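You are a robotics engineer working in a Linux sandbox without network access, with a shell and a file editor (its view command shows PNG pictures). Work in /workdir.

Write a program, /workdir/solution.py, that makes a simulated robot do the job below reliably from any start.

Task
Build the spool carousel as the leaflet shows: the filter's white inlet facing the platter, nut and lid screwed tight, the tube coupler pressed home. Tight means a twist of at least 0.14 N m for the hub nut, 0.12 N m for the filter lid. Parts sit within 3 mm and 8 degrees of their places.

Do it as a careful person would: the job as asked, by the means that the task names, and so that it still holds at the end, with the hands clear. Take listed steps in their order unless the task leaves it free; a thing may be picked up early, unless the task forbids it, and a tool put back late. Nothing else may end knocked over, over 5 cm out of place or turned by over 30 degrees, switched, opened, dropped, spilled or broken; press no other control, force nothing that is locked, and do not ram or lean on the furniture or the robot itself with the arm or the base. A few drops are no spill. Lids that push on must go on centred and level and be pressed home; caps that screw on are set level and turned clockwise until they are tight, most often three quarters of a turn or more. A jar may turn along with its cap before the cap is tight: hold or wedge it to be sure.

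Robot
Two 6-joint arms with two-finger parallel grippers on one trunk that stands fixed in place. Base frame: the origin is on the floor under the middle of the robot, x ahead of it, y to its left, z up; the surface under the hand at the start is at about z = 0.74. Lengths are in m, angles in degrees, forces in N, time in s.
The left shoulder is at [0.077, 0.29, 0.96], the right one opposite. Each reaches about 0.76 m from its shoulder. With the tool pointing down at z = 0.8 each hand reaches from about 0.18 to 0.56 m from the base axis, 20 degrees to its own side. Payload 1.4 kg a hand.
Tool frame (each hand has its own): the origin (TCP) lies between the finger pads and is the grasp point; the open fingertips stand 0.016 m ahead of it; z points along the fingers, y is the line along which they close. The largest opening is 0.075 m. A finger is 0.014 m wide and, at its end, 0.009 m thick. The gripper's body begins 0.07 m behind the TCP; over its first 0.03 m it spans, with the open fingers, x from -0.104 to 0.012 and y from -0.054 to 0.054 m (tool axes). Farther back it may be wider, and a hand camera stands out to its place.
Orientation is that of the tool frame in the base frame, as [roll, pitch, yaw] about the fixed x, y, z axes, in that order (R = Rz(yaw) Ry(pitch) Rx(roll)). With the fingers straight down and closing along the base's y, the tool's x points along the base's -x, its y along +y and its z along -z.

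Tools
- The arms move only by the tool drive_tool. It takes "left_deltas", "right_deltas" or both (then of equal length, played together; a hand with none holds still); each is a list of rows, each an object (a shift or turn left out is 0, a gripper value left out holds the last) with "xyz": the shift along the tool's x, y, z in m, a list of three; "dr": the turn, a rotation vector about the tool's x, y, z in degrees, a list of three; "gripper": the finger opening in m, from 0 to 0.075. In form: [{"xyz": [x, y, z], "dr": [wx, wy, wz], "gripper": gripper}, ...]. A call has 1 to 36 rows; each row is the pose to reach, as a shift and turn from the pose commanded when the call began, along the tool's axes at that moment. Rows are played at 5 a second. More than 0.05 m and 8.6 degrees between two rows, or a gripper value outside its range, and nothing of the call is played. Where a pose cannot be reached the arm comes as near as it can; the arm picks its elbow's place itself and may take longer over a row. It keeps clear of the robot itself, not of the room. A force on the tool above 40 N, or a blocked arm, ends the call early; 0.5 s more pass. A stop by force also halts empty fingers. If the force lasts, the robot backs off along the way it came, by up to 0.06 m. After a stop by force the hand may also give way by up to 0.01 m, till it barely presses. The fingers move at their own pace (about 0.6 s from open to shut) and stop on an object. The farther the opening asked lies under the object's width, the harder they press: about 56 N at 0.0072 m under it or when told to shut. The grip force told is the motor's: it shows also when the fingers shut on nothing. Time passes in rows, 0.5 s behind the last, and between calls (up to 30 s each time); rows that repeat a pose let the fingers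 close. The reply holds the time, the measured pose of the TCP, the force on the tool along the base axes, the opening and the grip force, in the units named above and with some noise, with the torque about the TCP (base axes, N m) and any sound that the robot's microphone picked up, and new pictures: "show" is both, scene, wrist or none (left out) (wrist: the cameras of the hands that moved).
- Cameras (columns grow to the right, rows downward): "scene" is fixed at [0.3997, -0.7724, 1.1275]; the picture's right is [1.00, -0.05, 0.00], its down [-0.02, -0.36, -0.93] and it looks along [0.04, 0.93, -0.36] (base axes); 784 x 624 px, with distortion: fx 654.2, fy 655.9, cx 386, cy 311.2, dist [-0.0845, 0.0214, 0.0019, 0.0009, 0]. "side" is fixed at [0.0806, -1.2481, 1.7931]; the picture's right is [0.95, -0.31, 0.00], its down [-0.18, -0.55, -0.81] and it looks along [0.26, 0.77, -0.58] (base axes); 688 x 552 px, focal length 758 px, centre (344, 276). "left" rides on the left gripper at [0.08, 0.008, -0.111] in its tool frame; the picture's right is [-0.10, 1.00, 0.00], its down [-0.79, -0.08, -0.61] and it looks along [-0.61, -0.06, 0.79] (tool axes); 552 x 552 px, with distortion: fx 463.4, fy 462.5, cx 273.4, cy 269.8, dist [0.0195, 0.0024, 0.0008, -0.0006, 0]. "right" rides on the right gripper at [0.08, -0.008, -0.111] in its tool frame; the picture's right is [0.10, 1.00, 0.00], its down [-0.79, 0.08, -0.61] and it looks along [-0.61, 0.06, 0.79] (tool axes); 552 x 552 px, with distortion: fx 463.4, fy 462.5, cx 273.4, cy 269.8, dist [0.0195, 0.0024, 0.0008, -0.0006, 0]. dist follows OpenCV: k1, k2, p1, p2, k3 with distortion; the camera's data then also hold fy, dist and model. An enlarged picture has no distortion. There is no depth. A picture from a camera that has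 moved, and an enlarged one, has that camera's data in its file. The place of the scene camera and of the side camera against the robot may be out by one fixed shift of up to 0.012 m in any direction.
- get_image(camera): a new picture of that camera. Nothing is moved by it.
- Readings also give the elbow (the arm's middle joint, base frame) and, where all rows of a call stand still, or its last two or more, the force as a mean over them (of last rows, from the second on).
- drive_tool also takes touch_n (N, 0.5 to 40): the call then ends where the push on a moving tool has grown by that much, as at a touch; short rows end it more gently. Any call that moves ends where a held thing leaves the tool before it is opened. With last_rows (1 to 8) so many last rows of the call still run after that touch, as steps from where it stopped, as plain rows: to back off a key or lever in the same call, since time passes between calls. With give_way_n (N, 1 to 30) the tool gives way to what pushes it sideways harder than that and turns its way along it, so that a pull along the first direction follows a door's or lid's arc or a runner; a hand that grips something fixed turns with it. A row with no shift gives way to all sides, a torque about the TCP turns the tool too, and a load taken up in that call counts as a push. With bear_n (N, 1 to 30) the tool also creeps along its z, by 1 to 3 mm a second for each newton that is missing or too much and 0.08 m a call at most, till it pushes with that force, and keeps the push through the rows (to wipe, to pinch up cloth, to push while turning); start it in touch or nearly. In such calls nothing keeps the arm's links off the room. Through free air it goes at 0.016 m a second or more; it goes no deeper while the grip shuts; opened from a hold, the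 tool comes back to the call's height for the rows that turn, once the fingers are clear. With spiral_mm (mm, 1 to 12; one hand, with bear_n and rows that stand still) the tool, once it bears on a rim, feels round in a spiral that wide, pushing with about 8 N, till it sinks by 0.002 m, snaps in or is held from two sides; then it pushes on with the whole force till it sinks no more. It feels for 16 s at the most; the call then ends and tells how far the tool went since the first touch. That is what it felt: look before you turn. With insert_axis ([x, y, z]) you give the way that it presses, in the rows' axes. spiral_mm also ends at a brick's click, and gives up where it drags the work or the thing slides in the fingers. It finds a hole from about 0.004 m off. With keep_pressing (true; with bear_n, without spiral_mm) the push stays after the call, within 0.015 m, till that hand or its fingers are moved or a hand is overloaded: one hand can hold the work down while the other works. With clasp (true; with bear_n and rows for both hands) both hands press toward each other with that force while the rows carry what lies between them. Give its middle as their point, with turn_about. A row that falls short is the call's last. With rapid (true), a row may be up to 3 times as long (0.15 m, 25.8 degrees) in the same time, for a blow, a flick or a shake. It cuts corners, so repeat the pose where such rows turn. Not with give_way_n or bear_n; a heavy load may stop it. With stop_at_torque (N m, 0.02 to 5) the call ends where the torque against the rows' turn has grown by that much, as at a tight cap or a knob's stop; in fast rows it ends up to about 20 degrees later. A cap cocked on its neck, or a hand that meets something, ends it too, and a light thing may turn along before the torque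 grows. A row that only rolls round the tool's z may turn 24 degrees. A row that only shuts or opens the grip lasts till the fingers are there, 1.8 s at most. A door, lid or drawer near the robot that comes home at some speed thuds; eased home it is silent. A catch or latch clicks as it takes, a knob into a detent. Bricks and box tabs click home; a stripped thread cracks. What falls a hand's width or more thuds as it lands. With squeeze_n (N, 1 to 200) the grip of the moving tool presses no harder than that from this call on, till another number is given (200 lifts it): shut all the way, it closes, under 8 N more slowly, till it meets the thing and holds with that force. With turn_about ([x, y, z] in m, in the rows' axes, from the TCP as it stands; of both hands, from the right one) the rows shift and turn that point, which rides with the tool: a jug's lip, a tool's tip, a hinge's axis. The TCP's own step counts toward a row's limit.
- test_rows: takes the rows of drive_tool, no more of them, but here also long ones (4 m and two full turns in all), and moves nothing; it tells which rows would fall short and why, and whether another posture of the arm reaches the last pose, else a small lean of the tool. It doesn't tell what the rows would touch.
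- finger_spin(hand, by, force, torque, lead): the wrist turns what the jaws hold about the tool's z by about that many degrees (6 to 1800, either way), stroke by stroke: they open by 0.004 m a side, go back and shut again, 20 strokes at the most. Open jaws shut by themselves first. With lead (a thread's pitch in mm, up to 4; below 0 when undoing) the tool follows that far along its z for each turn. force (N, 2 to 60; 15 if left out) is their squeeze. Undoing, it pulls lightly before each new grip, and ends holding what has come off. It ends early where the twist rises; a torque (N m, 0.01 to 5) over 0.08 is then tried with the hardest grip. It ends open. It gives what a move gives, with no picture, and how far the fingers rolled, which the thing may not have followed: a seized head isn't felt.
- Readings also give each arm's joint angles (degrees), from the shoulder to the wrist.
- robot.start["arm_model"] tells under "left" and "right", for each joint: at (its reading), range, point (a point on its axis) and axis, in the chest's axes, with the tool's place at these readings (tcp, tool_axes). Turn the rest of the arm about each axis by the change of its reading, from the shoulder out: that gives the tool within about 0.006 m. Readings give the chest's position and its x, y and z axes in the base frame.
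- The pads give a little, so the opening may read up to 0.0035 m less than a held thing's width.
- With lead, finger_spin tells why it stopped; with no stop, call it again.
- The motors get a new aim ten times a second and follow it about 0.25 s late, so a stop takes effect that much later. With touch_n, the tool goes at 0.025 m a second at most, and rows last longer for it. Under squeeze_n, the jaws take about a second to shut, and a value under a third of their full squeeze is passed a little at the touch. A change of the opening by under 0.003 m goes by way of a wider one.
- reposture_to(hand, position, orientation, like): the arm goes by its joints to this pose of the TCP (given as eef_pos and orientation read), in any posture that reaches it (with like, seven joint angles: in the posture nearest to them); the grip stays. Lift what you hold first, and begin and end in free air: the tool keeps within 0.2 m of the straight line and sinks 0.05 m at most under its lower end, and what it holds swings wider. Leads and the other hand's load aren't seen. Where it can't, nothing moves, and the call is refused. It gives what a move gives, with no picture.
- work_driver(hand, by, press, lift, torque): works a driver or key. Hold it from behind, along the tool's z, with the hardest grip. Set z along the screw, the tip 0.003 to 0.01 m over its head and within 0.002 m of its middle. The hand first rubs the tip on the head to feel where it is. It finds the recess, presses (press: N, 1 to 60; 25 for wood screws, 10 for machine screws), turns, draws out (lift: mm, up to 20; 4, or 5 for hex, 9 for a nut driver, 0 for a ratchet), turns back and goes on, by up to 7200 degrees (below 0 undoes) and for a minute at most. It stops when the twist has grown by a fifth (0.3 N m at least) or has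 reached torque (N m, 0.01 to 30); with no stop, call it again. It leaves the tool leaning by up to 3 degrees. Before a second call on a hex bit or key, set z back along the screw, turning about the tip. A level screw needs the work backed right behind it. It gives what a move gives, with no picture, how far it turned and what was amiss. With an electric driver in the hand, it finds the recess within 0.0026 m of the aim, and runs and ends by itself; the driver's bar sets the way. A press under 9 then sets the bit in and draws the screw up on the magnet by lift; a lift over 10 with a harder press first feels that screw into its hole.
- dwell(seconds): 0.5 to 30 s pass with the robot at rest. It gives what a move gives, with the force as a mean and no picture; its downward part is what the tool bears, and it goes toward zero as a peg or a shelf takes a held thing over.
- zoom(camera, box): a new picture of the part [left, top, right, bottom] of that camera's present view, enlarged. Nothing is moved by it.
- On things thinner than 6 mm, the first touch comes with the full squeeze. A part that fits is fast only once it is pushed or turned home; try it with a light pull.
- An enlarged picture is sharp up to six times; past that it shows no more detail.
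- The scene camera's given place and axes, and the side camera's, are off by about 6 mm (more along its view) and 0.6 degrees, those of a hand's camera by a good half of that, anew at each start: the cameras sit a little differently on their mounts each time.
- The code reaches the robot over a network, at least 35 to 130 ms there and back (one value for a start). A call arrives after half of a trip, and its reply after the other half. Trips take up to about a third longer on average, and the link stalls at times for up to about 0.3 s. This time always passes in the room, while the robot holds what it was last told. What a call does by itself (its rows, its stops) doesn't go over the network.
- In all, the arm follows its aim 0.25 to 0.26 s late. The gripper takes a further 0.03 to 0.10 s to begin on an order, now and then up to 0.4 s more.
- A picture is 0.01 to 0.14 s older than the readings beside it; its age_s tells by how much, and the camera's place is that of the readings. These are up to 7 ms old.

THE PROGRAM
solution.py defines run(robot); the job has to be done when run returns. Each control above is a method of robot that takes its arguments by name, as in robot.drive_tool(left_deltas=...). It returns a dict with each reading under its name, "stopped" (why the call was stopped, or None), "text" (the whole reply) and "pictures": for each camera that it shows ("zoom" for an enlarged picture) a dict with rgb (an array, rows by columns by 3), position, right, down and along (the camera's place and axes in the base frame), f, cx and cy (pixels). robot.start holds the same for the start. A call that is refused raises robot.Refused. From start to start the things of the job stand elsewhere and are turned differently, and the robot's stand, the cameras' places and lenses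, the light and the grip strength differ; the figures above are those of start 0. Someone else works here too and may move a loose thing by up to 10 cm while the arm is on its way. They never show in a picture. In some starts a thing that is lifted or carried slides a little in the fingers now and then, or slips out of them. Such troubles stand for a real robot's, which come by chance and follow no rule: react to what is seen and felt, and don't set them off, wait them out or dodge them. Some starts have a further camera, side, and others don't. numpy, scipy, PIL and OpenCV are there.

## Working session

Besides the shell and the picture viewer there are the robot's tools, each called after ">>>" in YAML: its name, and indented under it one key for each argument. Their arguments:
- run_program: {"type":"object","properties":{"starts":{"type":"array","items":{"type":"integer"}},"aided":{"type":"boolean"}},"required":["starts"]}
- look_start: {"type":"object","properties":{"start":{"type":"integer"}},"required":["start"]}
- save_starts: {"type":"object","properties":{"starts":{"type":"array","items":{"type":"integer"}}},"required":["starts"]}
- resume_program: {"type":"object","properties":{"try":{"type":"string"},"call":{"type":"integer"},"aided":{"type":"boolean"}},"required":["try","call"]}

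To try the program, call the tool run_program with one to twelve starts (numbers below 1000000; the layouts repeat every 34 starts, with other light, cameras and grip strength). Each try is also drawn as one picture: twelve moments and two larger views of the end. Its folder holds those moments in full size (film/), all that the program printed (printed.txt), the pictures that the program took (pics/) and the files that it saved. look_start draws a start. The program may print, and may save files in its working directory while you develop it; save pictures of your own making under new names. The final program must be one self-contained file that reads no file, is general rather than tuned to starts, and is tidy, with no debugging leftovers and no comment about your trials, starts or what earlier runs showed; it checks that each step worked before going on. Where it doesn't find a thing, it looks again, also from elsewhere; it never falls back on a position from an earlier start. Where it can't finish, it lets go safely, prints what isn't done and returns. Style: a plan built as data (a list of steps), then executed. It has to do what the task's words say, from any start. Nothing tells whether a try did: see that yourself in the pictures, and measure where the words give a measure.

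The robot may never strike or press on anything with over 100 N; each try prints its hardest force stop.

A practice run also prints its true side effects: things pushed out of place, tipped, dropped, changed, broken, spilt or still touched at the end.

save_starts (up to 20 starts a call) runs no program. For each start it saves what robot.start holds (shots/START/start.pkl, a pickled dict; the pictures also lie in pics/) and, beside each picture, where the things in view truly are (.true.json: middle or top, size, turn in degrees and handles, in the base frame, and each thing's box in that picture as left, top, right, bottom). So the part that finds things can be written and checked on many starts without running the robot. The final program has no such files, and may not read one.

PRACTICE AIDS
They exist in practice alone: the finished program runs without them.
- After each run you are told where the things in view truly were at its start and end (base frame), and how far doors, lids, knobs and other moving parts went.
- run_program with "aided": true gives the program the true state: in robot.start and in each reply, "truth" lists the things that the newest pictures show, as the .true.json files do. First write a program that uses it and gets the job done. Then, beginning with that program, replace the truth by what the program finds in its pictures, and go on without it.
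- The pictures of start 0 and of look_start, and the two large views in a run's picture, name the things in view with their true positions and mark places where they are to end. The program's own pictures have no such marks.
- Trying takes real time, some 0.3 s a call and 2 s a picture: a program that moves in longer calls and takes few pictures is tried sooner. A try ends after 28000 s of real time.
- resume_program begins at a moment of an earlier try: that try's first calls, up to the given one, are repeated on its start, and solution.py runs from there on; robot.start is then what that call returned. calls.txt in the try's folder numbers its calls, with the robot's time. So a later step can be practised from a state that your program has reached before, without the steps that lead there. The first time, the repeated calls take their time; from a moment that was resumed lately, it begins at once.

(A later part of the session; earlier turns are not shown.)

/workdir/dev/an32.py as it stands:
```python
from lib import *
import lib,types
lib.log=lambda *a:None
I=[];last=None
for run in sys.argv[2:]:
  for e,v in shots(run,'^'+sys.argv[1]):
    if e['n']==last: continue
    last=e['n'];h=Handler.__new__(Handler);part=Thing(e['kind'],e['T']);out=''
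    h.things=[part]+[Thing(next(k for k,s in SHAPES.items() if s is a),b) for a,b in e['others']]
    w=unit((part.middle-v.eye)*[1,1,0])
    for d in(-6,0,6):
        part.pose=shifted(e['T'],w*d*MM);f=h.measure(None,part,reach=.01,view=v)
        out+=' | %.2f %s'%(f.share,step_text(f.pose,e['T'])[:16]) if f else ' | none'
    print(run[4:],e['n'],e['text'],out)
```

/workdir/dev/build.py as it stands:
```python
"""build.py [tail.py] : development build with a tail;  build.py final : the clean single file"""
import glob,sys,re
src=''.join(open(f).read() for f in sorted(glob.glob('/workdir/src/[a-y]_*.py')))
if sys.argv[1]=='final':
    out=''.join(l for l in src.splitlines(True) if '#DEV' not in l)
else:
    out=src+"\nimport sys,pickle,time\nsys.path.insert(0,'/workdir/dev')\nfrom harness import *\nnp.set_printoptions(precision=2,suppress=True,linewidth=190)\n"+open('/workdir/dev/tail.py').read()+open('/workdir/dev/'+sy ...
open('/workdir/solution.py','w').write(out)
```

```bash
cd /workdir; cat src/k_handling.py src/l_screwing.py
```

```text
# ---------------------------------------------------------------------------------------------
# Taking parts up and setting them down
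# ---------------------------------------------------------------------------------------------

SQUEEZE = 25


class Misfit(Trouble):
    """The load cannot go to its seat the way it is held."""


@dataclass(eq=False)
class Load:
    """A part in a hand. In the tool's frame, `held` is its pose as last seen and `expected` as known otherwise."""
    arm: Arm
    part: Thing
    held: np.ndarray
    expected: np.ndarray
    width: float

    @property
    def spheres(self):
        dots = apply(self.held, self.part.shape.dots[::4])
        return np.c_[dots, np.full(len(dots), 2 * MM)]

    @property
    def gone(self):
        return self.arm.width < self.width - 0.005

    def update(self):
        self.part.pose = self.arm.pose @ self.held

    def feel(self):
        """Checks that the part is still in the fingers."""
        self.update()
        if self.gone:
            raise Trouble(f'the {self.part.kind} slipped out of the fingers')

    def height(self, T):
        """How far the part is above where it would be with the tool at T."""
        return self.arm.error(T, self.held[:3, 3])[2]

    def push(self, path, force):
        """Moves along a path, at the height at which the part is now, while pushing it down."""
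        push, height = -UP * force, self.height(path[0])
        torque = np.cross(path[-1][:3, :3] @ self.held[:3, 3], push)
        self.arm.follow([raised(T, height) for T in path], hold=1, free=False, wrench=np.r_[push, torque])


class Handler(Bench):
    """Takes parts up, carries them and sets them down."""

    def __init__(self, robot, plan):
        super().__init__(robot, plan)
        self.load, self.tried = None, []

    def choose(self, part, seat, arms, near=None):
        """The (cost, arm, grasp) that best takes a part to a seat; `near` is a tool pose to keep to."""
        table, options = grasps(part, self.besides(part)), []
        for arm, end in product(arms, either_end(part)):
            poses, room = part.pose @ end @ table, self.room(arm, part)
            costs = taking_effort(arm, part.kind, poses, room)
            rows = np.isfinite(costs).any(1)
            if part.kind == 'ball':
                costs += putting_effort(arm, part.kind, grasps(part, []), seat, room).min()
            else:
                costs[rows] += best_turned(putting_effort(arm, part.kind, table[rows], seat, room), seat.turns)
            for tried_arm, T in self.tried:
                if tried_arm is arm and np.linalg.norm(T[:3, 3] - part.middle) < 0.05:
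                    costs += 3 * np.exp(-4 * unlike(poses, T) ** 2)
            change = 0 if near is None else 3 * np.minimum(unlike(poses, near), 0.5)
            best = np.unravel_index((costs + change).argmin(), costs.shape)
            options.append((costs[best], arm, end @ table[best]))
        return min(options, key=lambda option: option[0])

    def over(self, arm, part, grasp, gap):
        """The tool's pose for a grasp, raised till the fingertips are `gap` above the part and what it sits on."""
        T = part.pose @ grasp
        return above(arm, T, self.top_at(part.pose, 0.01) + gap - apply(T, FINGERTIPS)[:, 2].min())

    def top_at(self, T, radius):
        """The height of the highest thing that stands within some radius of a pose."""
        return max((t.top for t in self.things if apart(t.pose, T) < radius and t.kind not in ('leaflet', 'tray')), default=TABLE)

    def approach(self, part, seat, arm, grasp):
        """Brings the open fingers just over a part. Gives the grasp, now chosen from close by, that takes it to a seat."""
        opening = KINDS[part.kind].opening
        T, room = self.over(arm, part, grasp, 0.025), self.room(arm)
        lookouts = [above(arm, T, height) for height in np.arange(0, 0.1, 0.01)]
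        self.go(arm, lookouts[(room.clearance(lookouts, hull(WIDE_OPEN)) > 0.012).argmax()], WIDE_OPEN)
        self.track_around(arm.look(), part.middle)
        for reach in (0.01, 0.003):
            self.locate(arm, part, reach)
            cost, _, grasp = self.choose(part, seat, [arm], arm.goal)
            log('  grasp', f'{cost:.2f}', tool_text(part.pose @ grasp))  #DEV
            if cost == np.inf:
                raise Trouble(f'there is no room to take the {part.kind}')
            if arm.width > opening + 0.003:
                arm.grip(opening, squeeze_n=SQUEEZE)
            T = self.over(arm, part, grasp, 0.006)
            change = difference(T, arm.goal)
            if np.linalg.norm(change[3:]) > 12 * DEG:
                self.go(arm, T, show=False)
            elif np.linalg.norm(change[:3]) > 3 * MM or np.linalg.norm(change[3:]) > 3 * DEG:
                arm.glide(T, 0.015, hold=1)
        return grasp

    def seize(self, part, seat, arm, grasp):
        """Shuts the fingers on a part, in such a way that it can go to a seat."""
        kind, grasp = KINDS[part.kind], self.approach(part, seat, arm, grasp)
        T = part.pose @ grasp
        self.tried.append((arm, T))
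        for _ in range(3):
            arm.descend(T, 1.2 * MM, PAD)
            log('  down', arm.error(T, PAD) / MM, 'q3 %.0f' % (arm.q[2] / DEG))  #DEV
            before = arm.pose
            arm.grip(0, squeeze_n=SQUEEZE)
            log('  shut', f'{arm.width / MM:.1f}', arm.reading('gripper_force'), arm.error(T, PAD) / MM)  #DEV
            gripped = -4 < arm.width / MM - kind.width < 1.5
            if gripped and arm.error(T, PAD)[2] < kind.slack * MM:
                held = inv(nudged(before, difference(arm.pose, before) * 0.7)) @ part.pose @ either_end(part)[int(grasp[2, 2] > 0)]
                held = pose(swing(held[:3, 2], held[:3, 2] * [1, 0, 1]) @ held[:3, :3], held[:3, 3] * [1, 0, 1])
                self.load = Load(arm, part, held, held, arm.width)
                return
            arm.grip(kind.opening)
            if not gripped:
                break
        raise Trouble(f'the fingers did not get hold of the {part.kind}')

    def lift(self):
        arm = self.load.arm
        arm.follow([above(arm, arm.goal, 0.035 * t) for t in eased(3)], hold=1, free=False)
        self.load.feel()

    def sight_load(self, view):
        """Measures how the load sits in the fingers; it may have slid or tipped in them."""
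        load = self.load
        load.update()
        part, shape, across = load.part, load.part.shape, unit(view.tool[:3, 1] * [1, 1, 0])
        axes = np.kron(np.eye(2), np.c_[np.cross(across, UP), across, UP])
        firm, loose = (axes @ np.diag(np.square(np.r_[np.array(shifts) * MM, np.array(turns) * DEG])) @ axes.T
                       for shifts, turns in (((0.8, 0.4, 0.6), (0.6, 1.5, 3)), ((2.5, 0.4, 4), (1, 6, 4))))
        others, expected = in_the_way(view, shape, part.pose, self.besides(part)), view.tool @ load.expected
        tried = [slide(view, shape, part.pose @ spin(turn), 0.003, others) for turn in shape.turns if abs(turn) < 7 * DEG]
        fit = fit_edges([view], shape, max(tried, key=lambda pair: pair[1])[0], firm, 1.2 * MM, others, expected)
        moved = np.linalg.norm(fit.pose[:3, 3] - expected[:3, 3]) > 2.5 * MM
        log('  held', f'{fit.share:.2f} {fit.seen:.0f}', step_text(fit.pose, expected, axes))  #DEV
        if moved or fit.share < 0.8:
            pad = apply(view.tool, PAD)
            guesses = [nudged(pose(p=pad), axes @ [ahead * MM, 0, -sink * MM, 0, tilt * DEG, 0]) @ shifted(expected, -pad)
                       for ahead, sink, tilt in product((-5, 0, 5), (-4, 0, 4, 8, 12), (-10, 0, 10))]
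            slid = best_fit(view, shape, [slide(view, shape, T, 0.003, others) for T in guesses], loose, others, expected)
            log('  slid', f'{slid.share:.2f} {slid.seen:.0f}', step_text(slid.pose, expected, axes))  #DEV
            if slid.share > max(0.45, fit.share + (-0.02 if moved else 0.08)):
                fit, load.expected = slid, inv(view.tool) @ slid.pose
        show(view, f'held {part.kind} {fit.share:.2f}', [(shape, fit.pose, others)])  #DEV
        if fit.share < 0.3:
            raise Misfit(f'the {part.kind} does not sit in the fingers as it should')
        load.held, part.pose = inv(view.tool) @ fit.pose, fit.pose

    def carry(self, seat):
        """Carries the load over a seat. Gives the turn about the seat's axis with which it is to go in."""
        load = self.load
        arm, part, turns = load.arm, load.part, np.array([spin(yaw * DEG) for yaw in YAWS])
        room = self.room(arm, part)
        if part.kind == 'ball':
            table, middle = grasps(Thing('ball', seat.pose), []), part.shape.middle
            R = table[:, 0][putting_effort(arm, 'ball', table, seat, room).min(1).argmin()][:3, :3].T
            load.held = load.expected = pose(R, apply(load.held, middle) - R @ middle)
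        costs = putting_effort(arm, part.kind, turns @ inv(load.held), replace(seat, drop=seat.drop + 1.5 * MM), room)
        costs[YAWS % seat.turns > 0] = np.inf
        if costs.min() == np.inf:
            raise Misfit(f'there is no room to put the {part.kind} down')
        turn = turns[costs.argmin()]
        nearby = [t.top for t in self.built if apart(t.pose, seat.pose) < 0.06]
        height = max([seat.entry + HOVER] + [top + 0.008 - seat.pose[2, 3] for top in nearby])
        T = above(arm, seat.pose @ turn @ inv(load.held), height)
        log('  put', f'{costs.min():.2f}', tool_text(T))  #DEV
        self.go(arm, T, load=load)
        load.feel()
        return turn

    def release(self):
        """Lets go of the load, opening as far as there is room, and lifts the hand clear of it."""
        load, self.load = self.load, None
        arm, part = load.arm, load.part
        load.update()
        room, openings = self.room(arm, part), np.minimum((KINDS[part.kind].width + np.array([20, 14, 8])) * MM, WIDE_OPEN)
        gaps = np.array([room.clearance(arm.pose, hull(opening))[0] for opening in openings])
        arm.grip(openings[(gaps > min(4 * MM, gaps[-1] - 0.5 * MM)).argmax()])
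        self.withdraw(arm, self.top_at(part.pose, 0.01))

    def withdraw(self, arm, height):
        """Lifts a hand straight up till its fingertips are above some height."""
        T = arm.pose
        rise = max(height + 0.012 - apply(T, [0, 0, 0.016])[2], 0.005)
        arm.follow([above(arm, T, rise * t) for t in eased(rise / 0.012)], hold=2, show=True)

    def free_seats(self, part):
        """Some free places on the table, among the other parts, where a part may be set down."""
        points = level_grid(0.02, bounds=((0.24, 0.58), (-0.36, 0.42))).reshape(-1, 3)
        points = points[(points[:, :2] @ self.area.equations[:, :2].T + self.area.equations[:, 2]).max(1) < 0.02]
        boxes = [box for t in self.besides(part) if t.kind != 'leaflet' for box in footprints(t.shape, t.pose)]
        gaps = Room(boxes + self.clutter, self.all('leaflet')[0].pose, self.wall).distance(points) - part.shape.radius
        merit = np.minimum(gaps, 0.03 + 1.4 * part.shape.middle[2]) - 0.1 * np.linalg.norm(points[:, :2] - [0.38, 0], axis=1)
        seats = []
        for i in np.argsort(-merit):
            if gaps[i] > 0.012 and len(seats) < 6 and all(np.linalg.norm(points[i] - s.pose[:3, 3]) > 0.07 for s in seats):
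                seats.append(Seat(pose(p=points[i])))
        return seats

    def set_down(self, seat):
        """Sets the load down on the table."""
        load = self.load
        arm, part = load.arm, load.part
        turn = self.carry(seat)
        with suppress(Misfit):
            self.sight_load(arm.zoom(part.middle, part.shape.size + 0.01))
        T = seat.pose @ turn @ inv(load.held)
        arm.glide(raised(T, 0.005), 0.01, hold=1)
        arm.glide(raised(T, -0.002), 0.003, hold=1, free=False)
        self.release()
        part.pose = shifted(seat.pose @ turn, (part.pose[:3, 3] - seat.pose[:3, 3]) * [1, 1, 0])

    def put_aside(self):
        """Sets the load down on any free place that the hand gets to."""
        for seat in self.free_seats(self.load.part):
            with suppress(Misfit):
                return self.set_down(seat)
        raise Trouble(f'there is no free place for the {self.load.part.kind}')

    def ways(self, part, seat):
        """The (cost, arm, grasp, part, place) of each way to begin: directly, or by setting the part or a tall neighbour elsewhere."""
        tall = [t for t in self.besides(part, *self.built) if t.kind == 'post' and min(apart(t.pose, T) for T in (part.pose, seat.pose)) < 0.16]
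        options = [(*self.choose(part, seat, self.arms), part, seat)]
        for mover in [part] + tall:
            was, places = mover.pose, self.free_seats(mover)
            if mover is part and (seat.turns == 360 or not part.upright):
                rest = shifted(was, -np.r_[part.middle[:2], floor_under(part.middle, self.things)])
                turned = [Seat(place.pose @ spin(turn * DEG) @ rest, 360) for place in places for turn in range(0, 360, 45)]
                places = turned if part.upright else places + turned
            for place in places:
                cost, arm, grasp = self.choose(mover, place, self.arms)
                if cost < options[0][0]:
                    mover.pose = place.pose
                    cost = 0.4 * cost + self.choose(part, seat, self.arms)[0] + {'washer': 10, 'post': 3}.get(mover.kind, 2)
                    mover.pose = was
                    options.append((cost, arm, grasp, mover, place))
        return options

    def fetch(self, kind, seat):
        """Picks up a part for a seat; where that is awkward or out of reach, after a detour."""
        for _ in range(4):
            if not self.loose(kind):
                self.recover(kind, self.base.middle)
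            if not self.loose(kind):
                raise Trouble(f'the {kind} is not to be seen')
            best = min(((*self.choose(part, seat, self.arms), part, seat) for part in self.loose(kind)), key=lambda option: option[0])
            if best[0] > AWKWARD:
                self.scrutinize(best[3])
                best = min(self.ways(best[3], seat), key=lambda option: option[0])
            cost, arm, grasp, part, place = best
            log(part.kind, arm.name, f'{cost:.2f}', tool_text(part.pose @ grasp), f'VIA {place.pose[:2, 3]}' * (place is not seat))  #DEV
            if cost == np.inf:
                raise Trouble(f'the {kind} is out of reach')
            self.seize(part, place, arm, grasp)
            self.lift()
            if place is seat:
                return
            self.set_down(place)
        raise Trouble(f'the {kind} could not be brought within reach')


# ---------------------------------------------------------------------------------------------
# Screwing
# ---------------------------------------------------------------------------------------------

@dataclass(frozen=True)
class Thread:
    """length and pitch are in mm, twist is what counts as tight in N m, and play is how far,
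    in degrees, the part that bears the thread can turn either way from its middle."""
    length: float
    pitch: float
    twist: float
    play: float = 0.0

    @property
    def angle(self):
        return 360 * self.length / self.pitch


class Winder:
    """Turns a load on its thread, in strokes between which the fingers open and go back. Angles are in degrees."""

    WRIST_FRICTION = 0.07
    GAP = 15 * MM

    def __init__(self, load, thread, T, room):
        self.load, self.thread, self.seat, self.angle = load, thread, T @ load.held, 0.0
        self.start = load.height(T) + 0.7 * MM + self.sunk
        angles = np.arange(-240, 241, 5)
        costs = effort(load.arm, np.array([self.tool(a) for a in angles]), room, load.width + self.GAP, thread.length * MM, 0)
        barred = angles[costs > min(costs[angles == 0][0] + 3, 12)]
        self.ends = min(barred[barred > 0], default=245) - 5, max(barred[barred < 0], default=-245) + 5
        log('  range', self.ends, load.arm.q / DEG)  #DEV

    @property
    def sunk(self):
        return min(max(self.load.part.wound, 0) / self.thread.angle, 1) * self.thread.length * MM

    def tool(self, angle, height=0.0):
        return raised(self.seat, height) @ spin(angle * DEG) @ inv(self.load.held)

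    def turn(self, by, force):
        """Turns clockwise (back, if `by` is negative) as far as the stroke goes. Gives the torque against that."""
        end = np.clip(self.angle - by, *sorted(self.ends))
        self.load.push([self.tool(a) for a in np.linspace(self.angle, end, int(abs(by) / 8.1) + 2)[1:]], force)
        self.load.feel()
        self.load.part.wound += self.angle - end
        self.angle = end
        log(f'  turn {self.load.part.wound:.0f} at {end:.0f}', self.load.arm.error(self.tool(end), self.load.held[:3, 3]) / MM, self.load.arm.reading('wrist_force'), self.load.arm.reading('torque'), sound(self.load.arm))  #DEV
        return self.load.arm.reading('torque')[2]

    def stroke(self, by, force):
        """Turns like `turn`, with a new grip first if the stroke is at its end."""
        begin, end = self.ends[::int(np.sign(by))]
        if abs(self.angle - end) < 3:
            self.regrip(begin)
        return self.turn(by, force)

    def regrip(self, towards):
        """Takes a new grip, a whole number of lobes further round."""
        load, height = self.load, self.start - self.sunk
        arm, lobe = load.arm, load.part.shape.period / DEG
        back = np.trunc((towards - self.angle) / lobe) * lobe
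        if back == 0:
            raise Trouble(f'there is no room to turn the {load.part.kind}')
        arm.grip(load.width + self.GAP)
        arm.follow([self.tool(self.angle + back * t, height + 4 * MM * t) for t in eased(abs(back) / 8)], hold=1)
        self.angle += back
        T = self.tool(self.angle, height)
        arm.descend(T, 2 * MM, PAD)
        log('  back', arm.error(T, PAD) / MM)  #DEV
        if abs(arm.error(T, PAD)[2]) < 4 * MM:
            arm.grip(0, squeeze_n=SQUEEZE)
        log('  shut', f'{arm.width / MM:.1f}')  #DEV
        if abs(arm.width - load.width) > 3 * MM:
            raise Trouble(f'the fingers did not get hold of the {load.part.kind} again')

    def tighten(self):
        """Turns till the twist is well over what counts as tight, or stays over it. Tells whether it came to that."""
        part, thread, torques = self.load.part, self.thread, [self.WRIST_FRICTION] * 8
        while part.wound < thread.angle + 720:
            twists = (np.array(torques[-8:]) - np.percentile(torques, 30)) / thread.twist
            if twists[-1] > 3 or twists[-2:].min() > 2 or twists.min() > 1.3:
                return True
            by, force = (3, 9) if twists[-1] > 0.65 else (40, 4) if part.wound < 0.85 * thread.angle else (8, 4)
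            torques.append(self.stroke(by, force))
        return False

    def relax(self):
        """Eases off. Where there is play, turns back till no twist is left, and then to the middle of it."""
        for _ in range(8 if self.thread.play else 0):
            if self.turn(-3, 3) < 0.02:
                break
        self.turn(-self.thread.play, 0)

    def undo(self):
        part = self.load.part
        part.wound = min(part.wound, self.thread.angle)
        while part.wound > -60:
            self.stroke(-40, 0)
```

```bash
cd /workdir; cat src/m_fitting.py src/n_plan.py; cat dev/t6.py dev/sum.sh
```

```text
# ---------------------------------------------------------------------------------------------
# Fitting parts
# ---------------------------------------------------------------------------------------------

GIVE = 0.25 * MM
ATTEMPTS = 12


@dataclass(frozen=True, eq=False)
class Step:
    """One part of the leaflet: it goes to `seat` in the frame of the part `onto`.

    entry and drop: how far above the seat, in mm, it begins to engage and the fingers let go of it;
    turns: it may be turned by multiples of so many degrees; press (N at the most) or thread: what makes it fast.
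    """
    kind: str
    onto: str
    seat: np.ndarray
    entry: float
    drop: float = 0.0
    turns: int = 10
    press: float = 0.0
    thread: Thread = None


class Fitter(Handler):
    """Puts parts in their places on the base."""

    def __init__(self, robot, plan):
        super().__init__(robot, plan)
        self.mishaps = Trouble, robot.Refused, ValueError

    def seat(self, step):
        """The seat of a step's part, as things stand now."""
        return Seat(self.onto(step).pose @ step.seat, step.turns, step.entry * MM, step.drop * MM, 90 * bool(step.thread))

    def onto(self, step):
        return next(t for t in self.built if t.kind == step.onto)

    # Lining up

    def sight_base(self, view, *enlarged):
        """Brings the base's pose up to date from pictures taken in one place; if it has been moved, it is looked for."""
        base = self.base
        others = in_the_way(view, base.shape, base.pose, self.besides(base))
        level = on_table(base.pose)
        spread = [3 * MM, 3 * MM, 0.8 * MM, 0.2 * DEG, 0.2 * DEG, 2 * DEG]
        fit = fit_edges([view], base.shape, level, spread, 2 * MM, others)
        if fit.share < 0.7:
            fits = [fit_edges([view], base.shape, slide(view, base.shape, level, 0.012, others)[0], spread, 3 * MM, others), fit]
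            fit = max(fits, key=lambda fit: fit.share)
        show(view, f'base {fit.share:.2f}', [(base.shape, fit.pose, others)])  #DEV
        log('  base', f'{fit.share:.2f} {fit.seen:.0f}', step_text(fit.pose, base.pose), f'z {(fit.pose[2, 3] - TABLE) / MM:.1f}')  #DEV
        if fit.seen < 25:
            return
        if fit.share < 0.45:
            self.seek_base(self.working)
            raise Trouble('the base was not where it had been')
        if enlarged:
            wide = fit  #DEV
            fit = fit_edges([view, *enlarged], base.shape, fit.pose, spread, 0.6 * MM, others, level)
            log('  close', f'{fit.share:.2f} {fit.seen:.0f}', step_text(fit.pose, wide.pose))  #DEV
        self.shift(base, fit.pose)

    def seek_base(self, arm):
        """Looks for the base, first from where the hand is and then from higher up."""
        base, load = self.base, self.load
        on_top = [(part.shape, inv(base.pose) @ part.pose) for part in self.built[1:]]
        for view in self.looks(arm, base.middle, 6, (0.3, 0.38), load):
            carried = [(load.part.shape, arm.pose @ load.held)] if load else []
            fit = find_base(view, lambda B: carried + [(shape, B @ local) for shape, local in on_top])
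            if fit:
                log('  base found', f'{fit.share:.2f}', step_text(fit.pose, base.pose))  #DEV
                self.shift(base, on_table(fit.pose))
                return

    def line_up(self, step, turn):
        """Measures the load and its seat afresh. Gives the tool's pose that puts it in the seat."""
        load, onto = self.load, self.onto(step)
        arm, part = load.arm, load.part
        load.feel()
        wide, entry = arm.look(), raised(self.seat(step).pose, step.entry * MM)[:3, 3]
        view = arm.zoom((part.middle + entry) / 2, part.shape.size + np.linalg.norm(part.middle - entry) / 2 + 0.006)
        self.sight_load(view)
        self.sight_base(wide, view)
        if onto is not self.base:
            spread = [1 * MM, 1 * MM, 0.2 * MM, 0.3 * DEG, 0.3 * DEG, 5 * DEG]
            fit = self.measure(arm, onto, spread=spread, reach=0.002, view=None if onto.shape.size > 0.05 else view)
            if fit:
                self.shift(onto, fit.pose)
        seat = self.seat(step).pose @ turn
        if step.turns == 10:
            seat = seat @ spin(heading(inv(seat) @ part.pose))
        return seat @ inv(load.held)

    # Putting in

    def insert(self, step):
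        """Puts the load in its seat. A miss tells how high it sits in the fingers, which pictures tell less well."""
        load, entry = self.load, step.entry * MM
        arm = load.arm
        if step.drop and step.kind != 'ball':
            tips = apply(inv(load.held), FINGERTIPS)[:, 2].min() / MM
            step = replace(step, drop=step.drop + max(KINDS[step.kind].tips - tips, 0))
        turn = self.carry(self.seat(step))
        for _ in range(5):
            T = self.line_up(step, turn)
            arm.descend(raised(T, entry + 5 * MM), 1.2 * MM, load.held[:3, 3])
            log('  settled', arm.error(T, load.held[:3, 3]) / MM)  #DEV
            T = self.line_up(step, turn)
            log('  before', arm.error(T, load.held[:3, 3]) / MM, 'q3 %.0f' % (arm.q[2] / DEG))  #DEV
            load.part.wound = 0
            self.lower(step, T)
            if self.fasten(step, T):
                return
            log('  MISS')  #DEV
            excess, sight = entry - 0.5 * MM - load.height(T), unit(arm.camera[:3, 3] - load.held[:3, 3])
            if abs(excess) < 5 * MM:
                load.expected = load.held = shifted(load.held, 0.7 * excess * sight / max(arm.pose[2, :3] @ sight, 0.5))
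            self.back_out(step, T)
        raise Misfit(f'the {step.kind} does not go in')

    def back_out(self, step, T):
        arm = self.load.arm
        arm.goal = arm.pose
        arm.glide(above(arm, arm.pose, step.entry * MM + 0.014 - self.load.height(T)), 0.008, hold=2, free=False, show=True)

    def sink(self, T, height, pace):
        """Lowers the load to some height above its seat. Tells whether it got there."""
        load = self.load
        load.arm.glide(raised(T, height), pace, hold=2, free=False)
        log(f'  sunk to {height / MM:.0f}:', load.arm.error(T, load.held[:3, 3]) / MM, load.arm.reading('wrist_force'), sound(load.arm))  #DEV
        return load.height(T) < height + 2.5 * MM

    def lower(self, step, T):
        """Lowers the load slowly through the mouth of its seat and, if it goes in, the rest of the way."""
        first = step.entry - 8 if step.thread else max(step.entry - 6, step.drop)
        if self.sink(T, first * MM, 0.003) and first > step.drop and not step.thread:
            self.sink(T, step.drop * MM, 0.008)

    def fasten(self, step, T):
        """Brings a load that is in the mouth of its seat home. Tells whether it is far enough in to be let go."""
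        load = self.load
        if step.thread:
            return self.screw(step.thread, T)
        if step.press and load.height(T) < max(step.entry - 3, 8) * MM:
            self.press(T, step.press)
            return load.part.fast or load.height(T) < max(step.entry - 7, 2) * MM
        if step.drop + 2.5 < load.height(T) / MM < step.entry - 4:
            self.press(T, 7)
            self.sink(T, step.drop * MM, 0.004)
        return load.height(T) < max(step.entry - 7, step.drop + (4.5 if step.kind == 'ball' else 2.5)) * MM

    def press(self, T, force):
        """Presses the load down harder and harder, up to some force or till just after it snaps in, and eases off."""
        load = self.load
        for push in range(3, int(force) + 1, 4):
            snapped = load.part.fast
            if load.height(T) < -5 * MM - push * GIVE:
                raise Misfit(f'nothing bears the {load.part.kind}')
            load.push([T], push)
            log('  press', push, load.arm.error(T, load.held[:3, 3]) / MM, load.arm.reading('wrist_force'), sound(load.arm))  #DEV
            load.part.fast = snapped or 'snap' in str(load.arm.reply.get('heard'))
            if snapped:
                break
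        load.push([T], 0)
        log('  eased', load.arm.error(T, load.held[:3, 3]) / MM)  #DEV

    def screw(self, thread, T):
        """Screws the load tight. If it jams early or never gets tight, it is screwed off again."""
        load = self.load
        for force in (6, 3):
            load.push([T], force)
            log('  bear', force, load.arm.error(T, load.held[:3, 3]) / MM)  #DEV
        if load.height(T) > (thread.length + 3.5) * MM:
            return False
        try:
            winder = Winder(load, thread, T, self.room(load.arm, load.part))
            if winder.tighten() and load.part.wound > 0.6 * thread.angle:
                load.part.fast = True
                winder.relax()
            else:
                winder.undo()
        except self.mishaps:
            self.release()
            raise
        return load.part.fast

    # Checking

    def examine(self, step, part):
        """Looks for a part in its seat, if need be from several sides. Takes its pose and tells whether it is there."""
        arm = self.working if apart(self.working.pose, part.pose) < 0.08 else self.nearest_first(part.middle)[0]
        rises = [0] if part.kind == 'ball' else [0, 3, 7, 12]
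        spread = [0.6 * MM, 0.6 * MM, (max(rises) + 0.1) * MM, 2 * DEG, 2 * DEG, 10 * DEG]
        part.pose = self.seated(step, part.pose)
        for view in self.looks(arm, part.middle, 3, (0.18, 0.22)):
            self.built.append(part)
            try:
                self.sight_base(view)
            finally:
                self.built.remove(part)
            view = arm.zoom(part.middle + UP * 0.004, part.shape.size + 0.014)
            fit = self.measure(arm, part, [raised(part.pose, rise * MM) for rise in rises], spread, 0.002, view)
            if fit:
                part.pose = raised(self.seated(step, fit.pose), fit.pose[2, 3] - part.pose[2, 3])
                return True
        return False

    def seated(self, step, T):
        """The pose of a step's part in its seat, turned as it is at T."""
        seat = self.seat(step).pose
        return seat @ spin(heading(inv(seat) @ T))

    def inspect(self, step, part):
        """Checks that a part that has been let go is in its seat. Tells whether it is all the way down."""
        if not self.examine(step, part) and not part.fast:
            self.lose(part)
            raise Trouble(f'the {part.kind} did not stay in its place')
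        return part.fast or part.pose[2, 3] - self.seat(step).pose[2, 3] < (3.5 + step.drop / 2) * MM

    def refasten(self, step, part):
        """Takes hold of a part that is in its seat but not home, and brings it there."""
        self.seize(part, self.seat(step), *self.choose(part, self.seat(step), self.arms)[1:])
        T = self.seated(step, part.pose) @ inv(self.load.held)
        if not self.fasten(step, T):
            self.back_out(step, T)
            self.insert(step)

    # Carrying out a step

    def attempt(self, step):
        """Goes on with a step from wherever its part is: on the table, in the hand or already in its seat."""
        seat = self.seat(step)
        part = next((t for t in self.loose(step.kind) if t.wound > 0 or t.upright and apart(t.pose, seat.pose) < 4 * MM), None)
        if self.load is None and part is None:
            self.fetch(step.kind, seat)
        if self.load and not self.load.part.fast:
            self.insert(step)
        elif self.load is None and not part.fast and (not self.inspect(step, part) or step.press or step.thread):
            self.refasten(step, part)
        if self.load:
            part = self.load.part
            self.load.feel()
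            self.release()
        if not self.inspect(step, part):
            raise Trouble(f'the {part.kind} stands too high')
        part.pose = self.seated(step, part.pose)
        self.built.append(part)

    def regain(self, step, mishap):
        """Sets things right after a mishap, so that a step can be attempted again."""
        arm, load = self.working, self.load
        if arm is None:
            return
        arm.take(arm.robot.dwell(seconds=1.0))
        if load is None:
            self.withdraw(arm, self.top_at(arm.pose, 0.04))
        elif load.gone:
            self.release()
            in_seat = load.part.kind == step.kind and apart(load.part.pose, self.seat(step).pose) < 0.03
            if not (in_seat and self.examine(step, load.part)):
                self.lose(load.part)
        elif not load.part.fast and (isinstance(mishap, Misfit) or load.part.kind != step.kind):
            self.put_aside()

    def perform(self, step):
        self.tried, mishap = [], None
        log('STEP', step.kind, 't', max(arm.reply['t'] for arm in self.arms))  #DEV
        for _ in range(ATTEMPTS):
            try:
                if mishap:
                    self.regain(step, mishap)
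                return self.attempt(step)
            except self.mishaps as error:
                mishap = error
                log('TROUBLE', error if isinstance(error, Trouble) else traceback.format_exc())  #DEV
        raise Trouble(str(mishap))

    def finish(self):
        """Sets down whatever is still held, and takes the hand away."""
        with suppress(*self.mishaps):
            if self.load and not self.load.gone and not self.load.part.fast:
                self.put_aside()
        with suppress(*self.mishaps):
            if self.load:
                self.release()
        with suppress(*self.mishaps):
            if self.working:
                self.park(self.working)


# ---------------------------------------------------------------------------------------------
# The plan
# ---------------------------------------------------------------------------------------------

PLAN = [
    Step('cage', 'base', at(z=6), entry=61),
    *[Step('ball', 'cage', at(turn=pocket) @ at(42), entry=4, drop=4) for pocket in range(0, 360, 60)],
    Step('platter', 'base', at(z=25), entry=42),
    Step('adapter', 'platter', at(z=4), entry=22),
    Step('bearing', 'base', at(z=44), entry=23, drop=5.7),
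    Step('washer', 'base', at(z=51), entry=16, drop=6.5),
    Step('nut', 'base', at(z=53), entry=14, thread=Thread(length=8, pitch=1.25, twist=0.14)),
    Step('post', 'base', at(120, 0, 6), entry=20, turns=90, press=11),
    Step('housing', 'base', at(120, 0, 72), entry=14, turns=360, press=11),
    Step('felt', 'housing', at(z=18), entry=20, drop=12),
    Step('lid', 'housing', at(z=32), entry=6, thread=Thread(length=3, pitch=1.5, twist=0.12, play=6)),
    Step('coupler', 'lid', at(z=6.7), entry=6, press=27),
]


def run(robot):
    fitter, left = Fitter(robot, PLAN), list(PLAN)
    try:
        fitter.prepare()
        while left:
            fitter.perform(left[0])
            left.pop(0)
    except fitter.mishaps as mishap:
        print(f'Stopped: {mishap}.')
    finally:
        fitter.finish()
    print('Not fitted: ' + ', '.join(step.kind for step in left) + '.' if left else 'The carousel is built.')
SIDE=True
_run=run
def run(robot):
    r=_R[0]=Rec(robot);r.scene=robot.start['pictures']['scene'];t0=time.time()
    try: _run(r)
    except Exception: log('CRASH',traceback.format_exc());print('CRASH',traceback.format_exc()[-300:])
    log('END real %.0f'%(time.time()-t0))
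#!/bin/bash
# sum.sh RUN : troubles, misses and detours of each try
for d in runs/$1_start*; do echo "== $d $(tail -1 $d/log.txt | cut -c1-40)"; awk '/STEP/{s=$3} /TROUBLE|MISS|VIA|CRASH|base found|Error| slid /{if($0!~/ slid /||0)print "  "s": "substr($0,1,130)}' $d/log.txt | head -${2:-14}; done
```

```bash
cd /workdir/dev; export OMP_NUM_THREADS=1; (for k in lid housing; do echo == $k; timeout 250 python3 an32.py $k 027_start9 027_start10 | cut -c1-170 | head -14; done) & (for k in bearing adapter coupler ; do echo == $k; timeout 170 python3 an32.py $k 027_start9 027_start10 | cut -c1-170 | head -10; done) > /tmp/o2.txt; wait; cat /tmp/o2.txt
```

```text
== lid
start9 504 lid 0.94 0.99  | 0.94 (-0.0 0.0 0.0 |  | 0.94 (-0.0 0.0 0.0 |  | 0.94 (-0.0 0.0 0.0 | 
start9 507 lid 0.91 0.99  | 0.91 (-0.0 0.0 -0.0 | | 0.91 (-0.0 0.0 -0.0 | | 0.91 (-0.0 0.0 -0.0 |
start9 578 lid 0.86 0.89  | 0.82 (0.0 0.0 -0.0 |  | 0.82 (0.0 0.0 -0.0 |  | 0.85 (-0.0 -0.1 0.4 |
start9 589 lid 0.78 0.97  | 0.82 (0.1 0.1 -0.3 |  | 0.83 (0.1 0.1 -0.3 |  | 0.83 (0.1 0.1 -0.3 | 
start9 592 lid 0.89 0.95  | 0.89 (0.0 0.0 -0.1 |  | 0.90 (0.0 0.0 -0.1 |  | 0.90 (0.0 0.0 -0.0 | 
start10 532 lid 0.93 0.99  | 0.92 (0.0 0.0 -0.1 |  | 0.93 (0.0 0.0 -0.1 |  | 0.92 (0.0 0.0 -0.1 | 
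start10 535 lid 0.99 0.99  | 0.99 (-0.0 -0.0 -0.0  | 0.99 (-0.0 -0.0 -0.0  | 0.99 (0.0 0.0 -0.0 | 
start10 603 lid 0.95 0.98  | 0.95 (-0.0 0.0 0.0 |  | 0.95 (-0.0 0.0 0.0 |  | 0.95 (-0.0 0.0 0.0 | 
start10 614 lid 0.84 0.96  | 0.86 (0.1 0.1 -0.2 |  | 0.86 (0.1 0.1 -0.2 |  | 0.86 (0.1 0.1 -0.2 | 
start10 618 lid 0.87 0.94  | 0.89 (-0.0 0.0 0.0 |  | 0.89 (-0.0 0.0 0.0 |  | 0.89 (-0.0 0.0 0.0 | 
== housing
start9 460 housing 0.94 0.91  | 0.95 (0.0 -0.1 -0.3 | | 0.95 (0.0 -0.1 -0.3 | | 0.94 (0.0 -0.1 -0.3 |
start9 463 housing 0.95 0.90  | 0.95 (0.0 -0.0 -0.1 | | 0.95 (0.0 -0.0 -0.1 | | 0.95 (0.0 -0.0 -0.1 |
start9 481 housing 0.94 0.99  | 0.93 (0.0 0.0 -0.0 |  | 0.94 (0.0 0.0 -0.0 |  | 0.94 (0.0 0.0 -0.0 | 
start9 493 housing 0.85 0.97  | 0.92 (0.1 0.1 -0.3 |  | 0.92 (0.1 0.1 -0.3 |  | 0.92 (0.1 0.1 -0.3 | 
start9 496 housing 0.94 0.99  | 0.93 (0.1 0.0 -0.1 |  | 0.93 (0.1 0.0 -0.1 |  | 0.93 (0.1 0.0 -0.1 | 
start9 513 housing 0.93 0.98  | 0.86 (-0.0 -0.0 0.1 | | 0.86 (-0.0 -0.0 0.1 | | 0.85 (-0.0 -0.0 0.1 |
start9 516 housing 1.00 0.97  | 1.00 (-0.0 -0.0 0.1 | | 1.00 (-0.0 -0.0 0.1 | | 1.00 (-0.0 -0.0 0.1 |
start10 485 housing 0.93 0.98  | 0.95 (0.1 0.0 -0.2 |  | 0.95 (0.1 0.0 -0.2 |  | 0.95 (0.1 0.0 -0.2 | 
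start10 488 housing 0.90 0.99  | 0.89 (0.0 0.0 -0.1 |  | 0.89 (0.0 0.0 -0.1 |  | 0.89 (0.0 0.0 -0.1 | 
start10 506 housing 0.91 0.99  | 0.92 (-0.0 0.0 -0.0 | | 0.91 (-0.0 0.0 -0.0 | | 0.92 (-0.0 0.0 -0.0 |
start10 521 housing 0.83 0.99  | 0.91 (0.1 0.2 -0.4 |  | 0.91 (0.1 0.2 -0.4 |  | 0.91 (0.1 0.2 -0.4 | 
start10 524 housing 0.95 0.97  | 0.92 (0.1 0.1 -0.1 |  | 0.91 (0.1 0.1 -0.1 |  | 0.92 (0.1 0.1 -0.1 | 
start10 540 housing 0.91 0.98  | 0.91 (-0.0 0.0 -0.1 | | 0.90 (-0.0 0.0 -0.1 | | 0.89 (-0.0 0.0 -0.1 |
start10 543 housing 0.96 0.98  | 0.94 (-0.0 -0.0 0.1 | | 0.96 (0.0 -0.1 0.1 |  | 0.96 (0.0 -0.1 0.1 | 
== bearing
start9 231 bearing 0.97 0.98  | 0.98 (0.1 0.1 -0.3 |  | 0.98 (0.1 0.1 -0.3 |  | 0.98 (0.1 0.1 -0.3 | 
start9 234 bearing 0.97 0.98  | 0.98 (0.0 0.1 -0.1 |  | 0.98 (0.0 0.1 -0.1 |  | 0.97 (0.0 0.1 -0.1 | 
start9 250 bearing 0.98 0.97  | 0.96 (0.0 -0.0 -0.0 | | 0.96 (0.0 -0.0 -0.0 | | 0.96 (0.0 -0.0 -0.0 |
start10 257 bearing 0.97 0.98  | 0.97 (0.2 -0.1 -0.3 | | 0.97 (0.2 -0.1 -0.3 | | 0.98 (0.2 -0.1 -0.3 |
start10 260 bearing 0.95 0.98  | 0.93 (0.2 -0.1 -0.2 | | 0.93 (0.1 -0.1 -0.2 | | 0.93 (0.1 -0.1 -0.2 |
start10 282 bearing 0.96 0.97  | 0.96 (0.0 -0.0 -0.0 | | 0.96 (0.0 -0.0 -0.0 | | 0.96 (0.0 -0.0 -0.0 |
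== adapter
start9 209 adapter 0.77 0.99  | 0.80 (0.2 0.0 -0.2 |  | 0.78 (0.2 0.0 -0.3 |  | 0.79 (0.2 0.0 -0.2 | 
start9 212 adapter 0.83 0.99  | 0.84 (0.0 0.0 -0.0 |  | 0.83 (0.0 0.0 -0.0 |  | 0.84 (0.0 0.0 -0.0 | 
start9 227 adapter 0.95 0.99  | 0.94 (-0.0 -0.0 0.0 | | 0.95 (0.0 0.0 -0.0 |  | 0.95 (-0.0 -0.0 0.0 |
start10 226 adapter 0.86 0.99  | 0.82 (0.1 0.1 -0.3 |  | 0.81 (0.1 0.0 -0.2 |  | 0.82 (0.1 0.1 -0.2 | 
start10 229 adapter 0.84 0.99  | 0.84 (0.0 0.0 -0.0 |  | 0.83 (0.0 0.0 -0.0 |  | 0.84 (0.0 0.0 -0.0 | 
start10 253 adapter 0.95 0.98  | 0.95 (0.0 0.0 0.0 | 0 | 0.95 (-0.0 0.0 -0.0 | | 0.95 (0.0 0.0 0.0 | 0
== coupler
start9 581 coupler 0.98 0.97  | 0.99 (0.0 0.0 0.1 | 0 | 0.99 (0.0 0.0 0.1 | 0 | 0.99 (0.0 0.0 0.1 | 0
start9 584 coupler 0.96 0.98  | 0.95 (0.0 -0.0 0.1 |  | 0.95 (0.0 -0.0 0.1 |  | 0.95 (0.0 -0.0 0.1 | 
start9 601 coupler 0.96 0.71  | 0.94 (-0.0 -0.0 0.1 | | 0.94 (-0.0 -0.0 0.1 | | 0.94 (-0.0 -0.0 0.1 |
start10 606 coupler 0.90 0.98  | 0.96 (0.2 0.0 0.0 | 0 | 0.91 (-0.1 0.0 0.1 |  | 0.91 (-0.1 0.0 0.1 | 
start10 609 coupler 0.98 0.98  | 0.95 (-0.1 -0.0 0.1 | | 0.95 (-0.1 -0.0 0.1 | | 0.99 (0.2 -0.0 -0.0 |
start10 628 coupler 0.97 0.80  | 0.96 (-0.0 -0.0 0.1 | | 0.95 (-0.0 -0.0 0.1 | | 0.94 (-0.0 -0.0 0.1 |
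```

```bash
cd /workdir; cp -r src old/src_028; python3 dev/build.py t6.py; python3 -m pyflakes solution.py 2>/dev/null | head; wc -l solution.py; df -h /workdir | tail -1
```

```text
2577 solution.py
/dev/vda        252G  5.6G   76G   7% /
```

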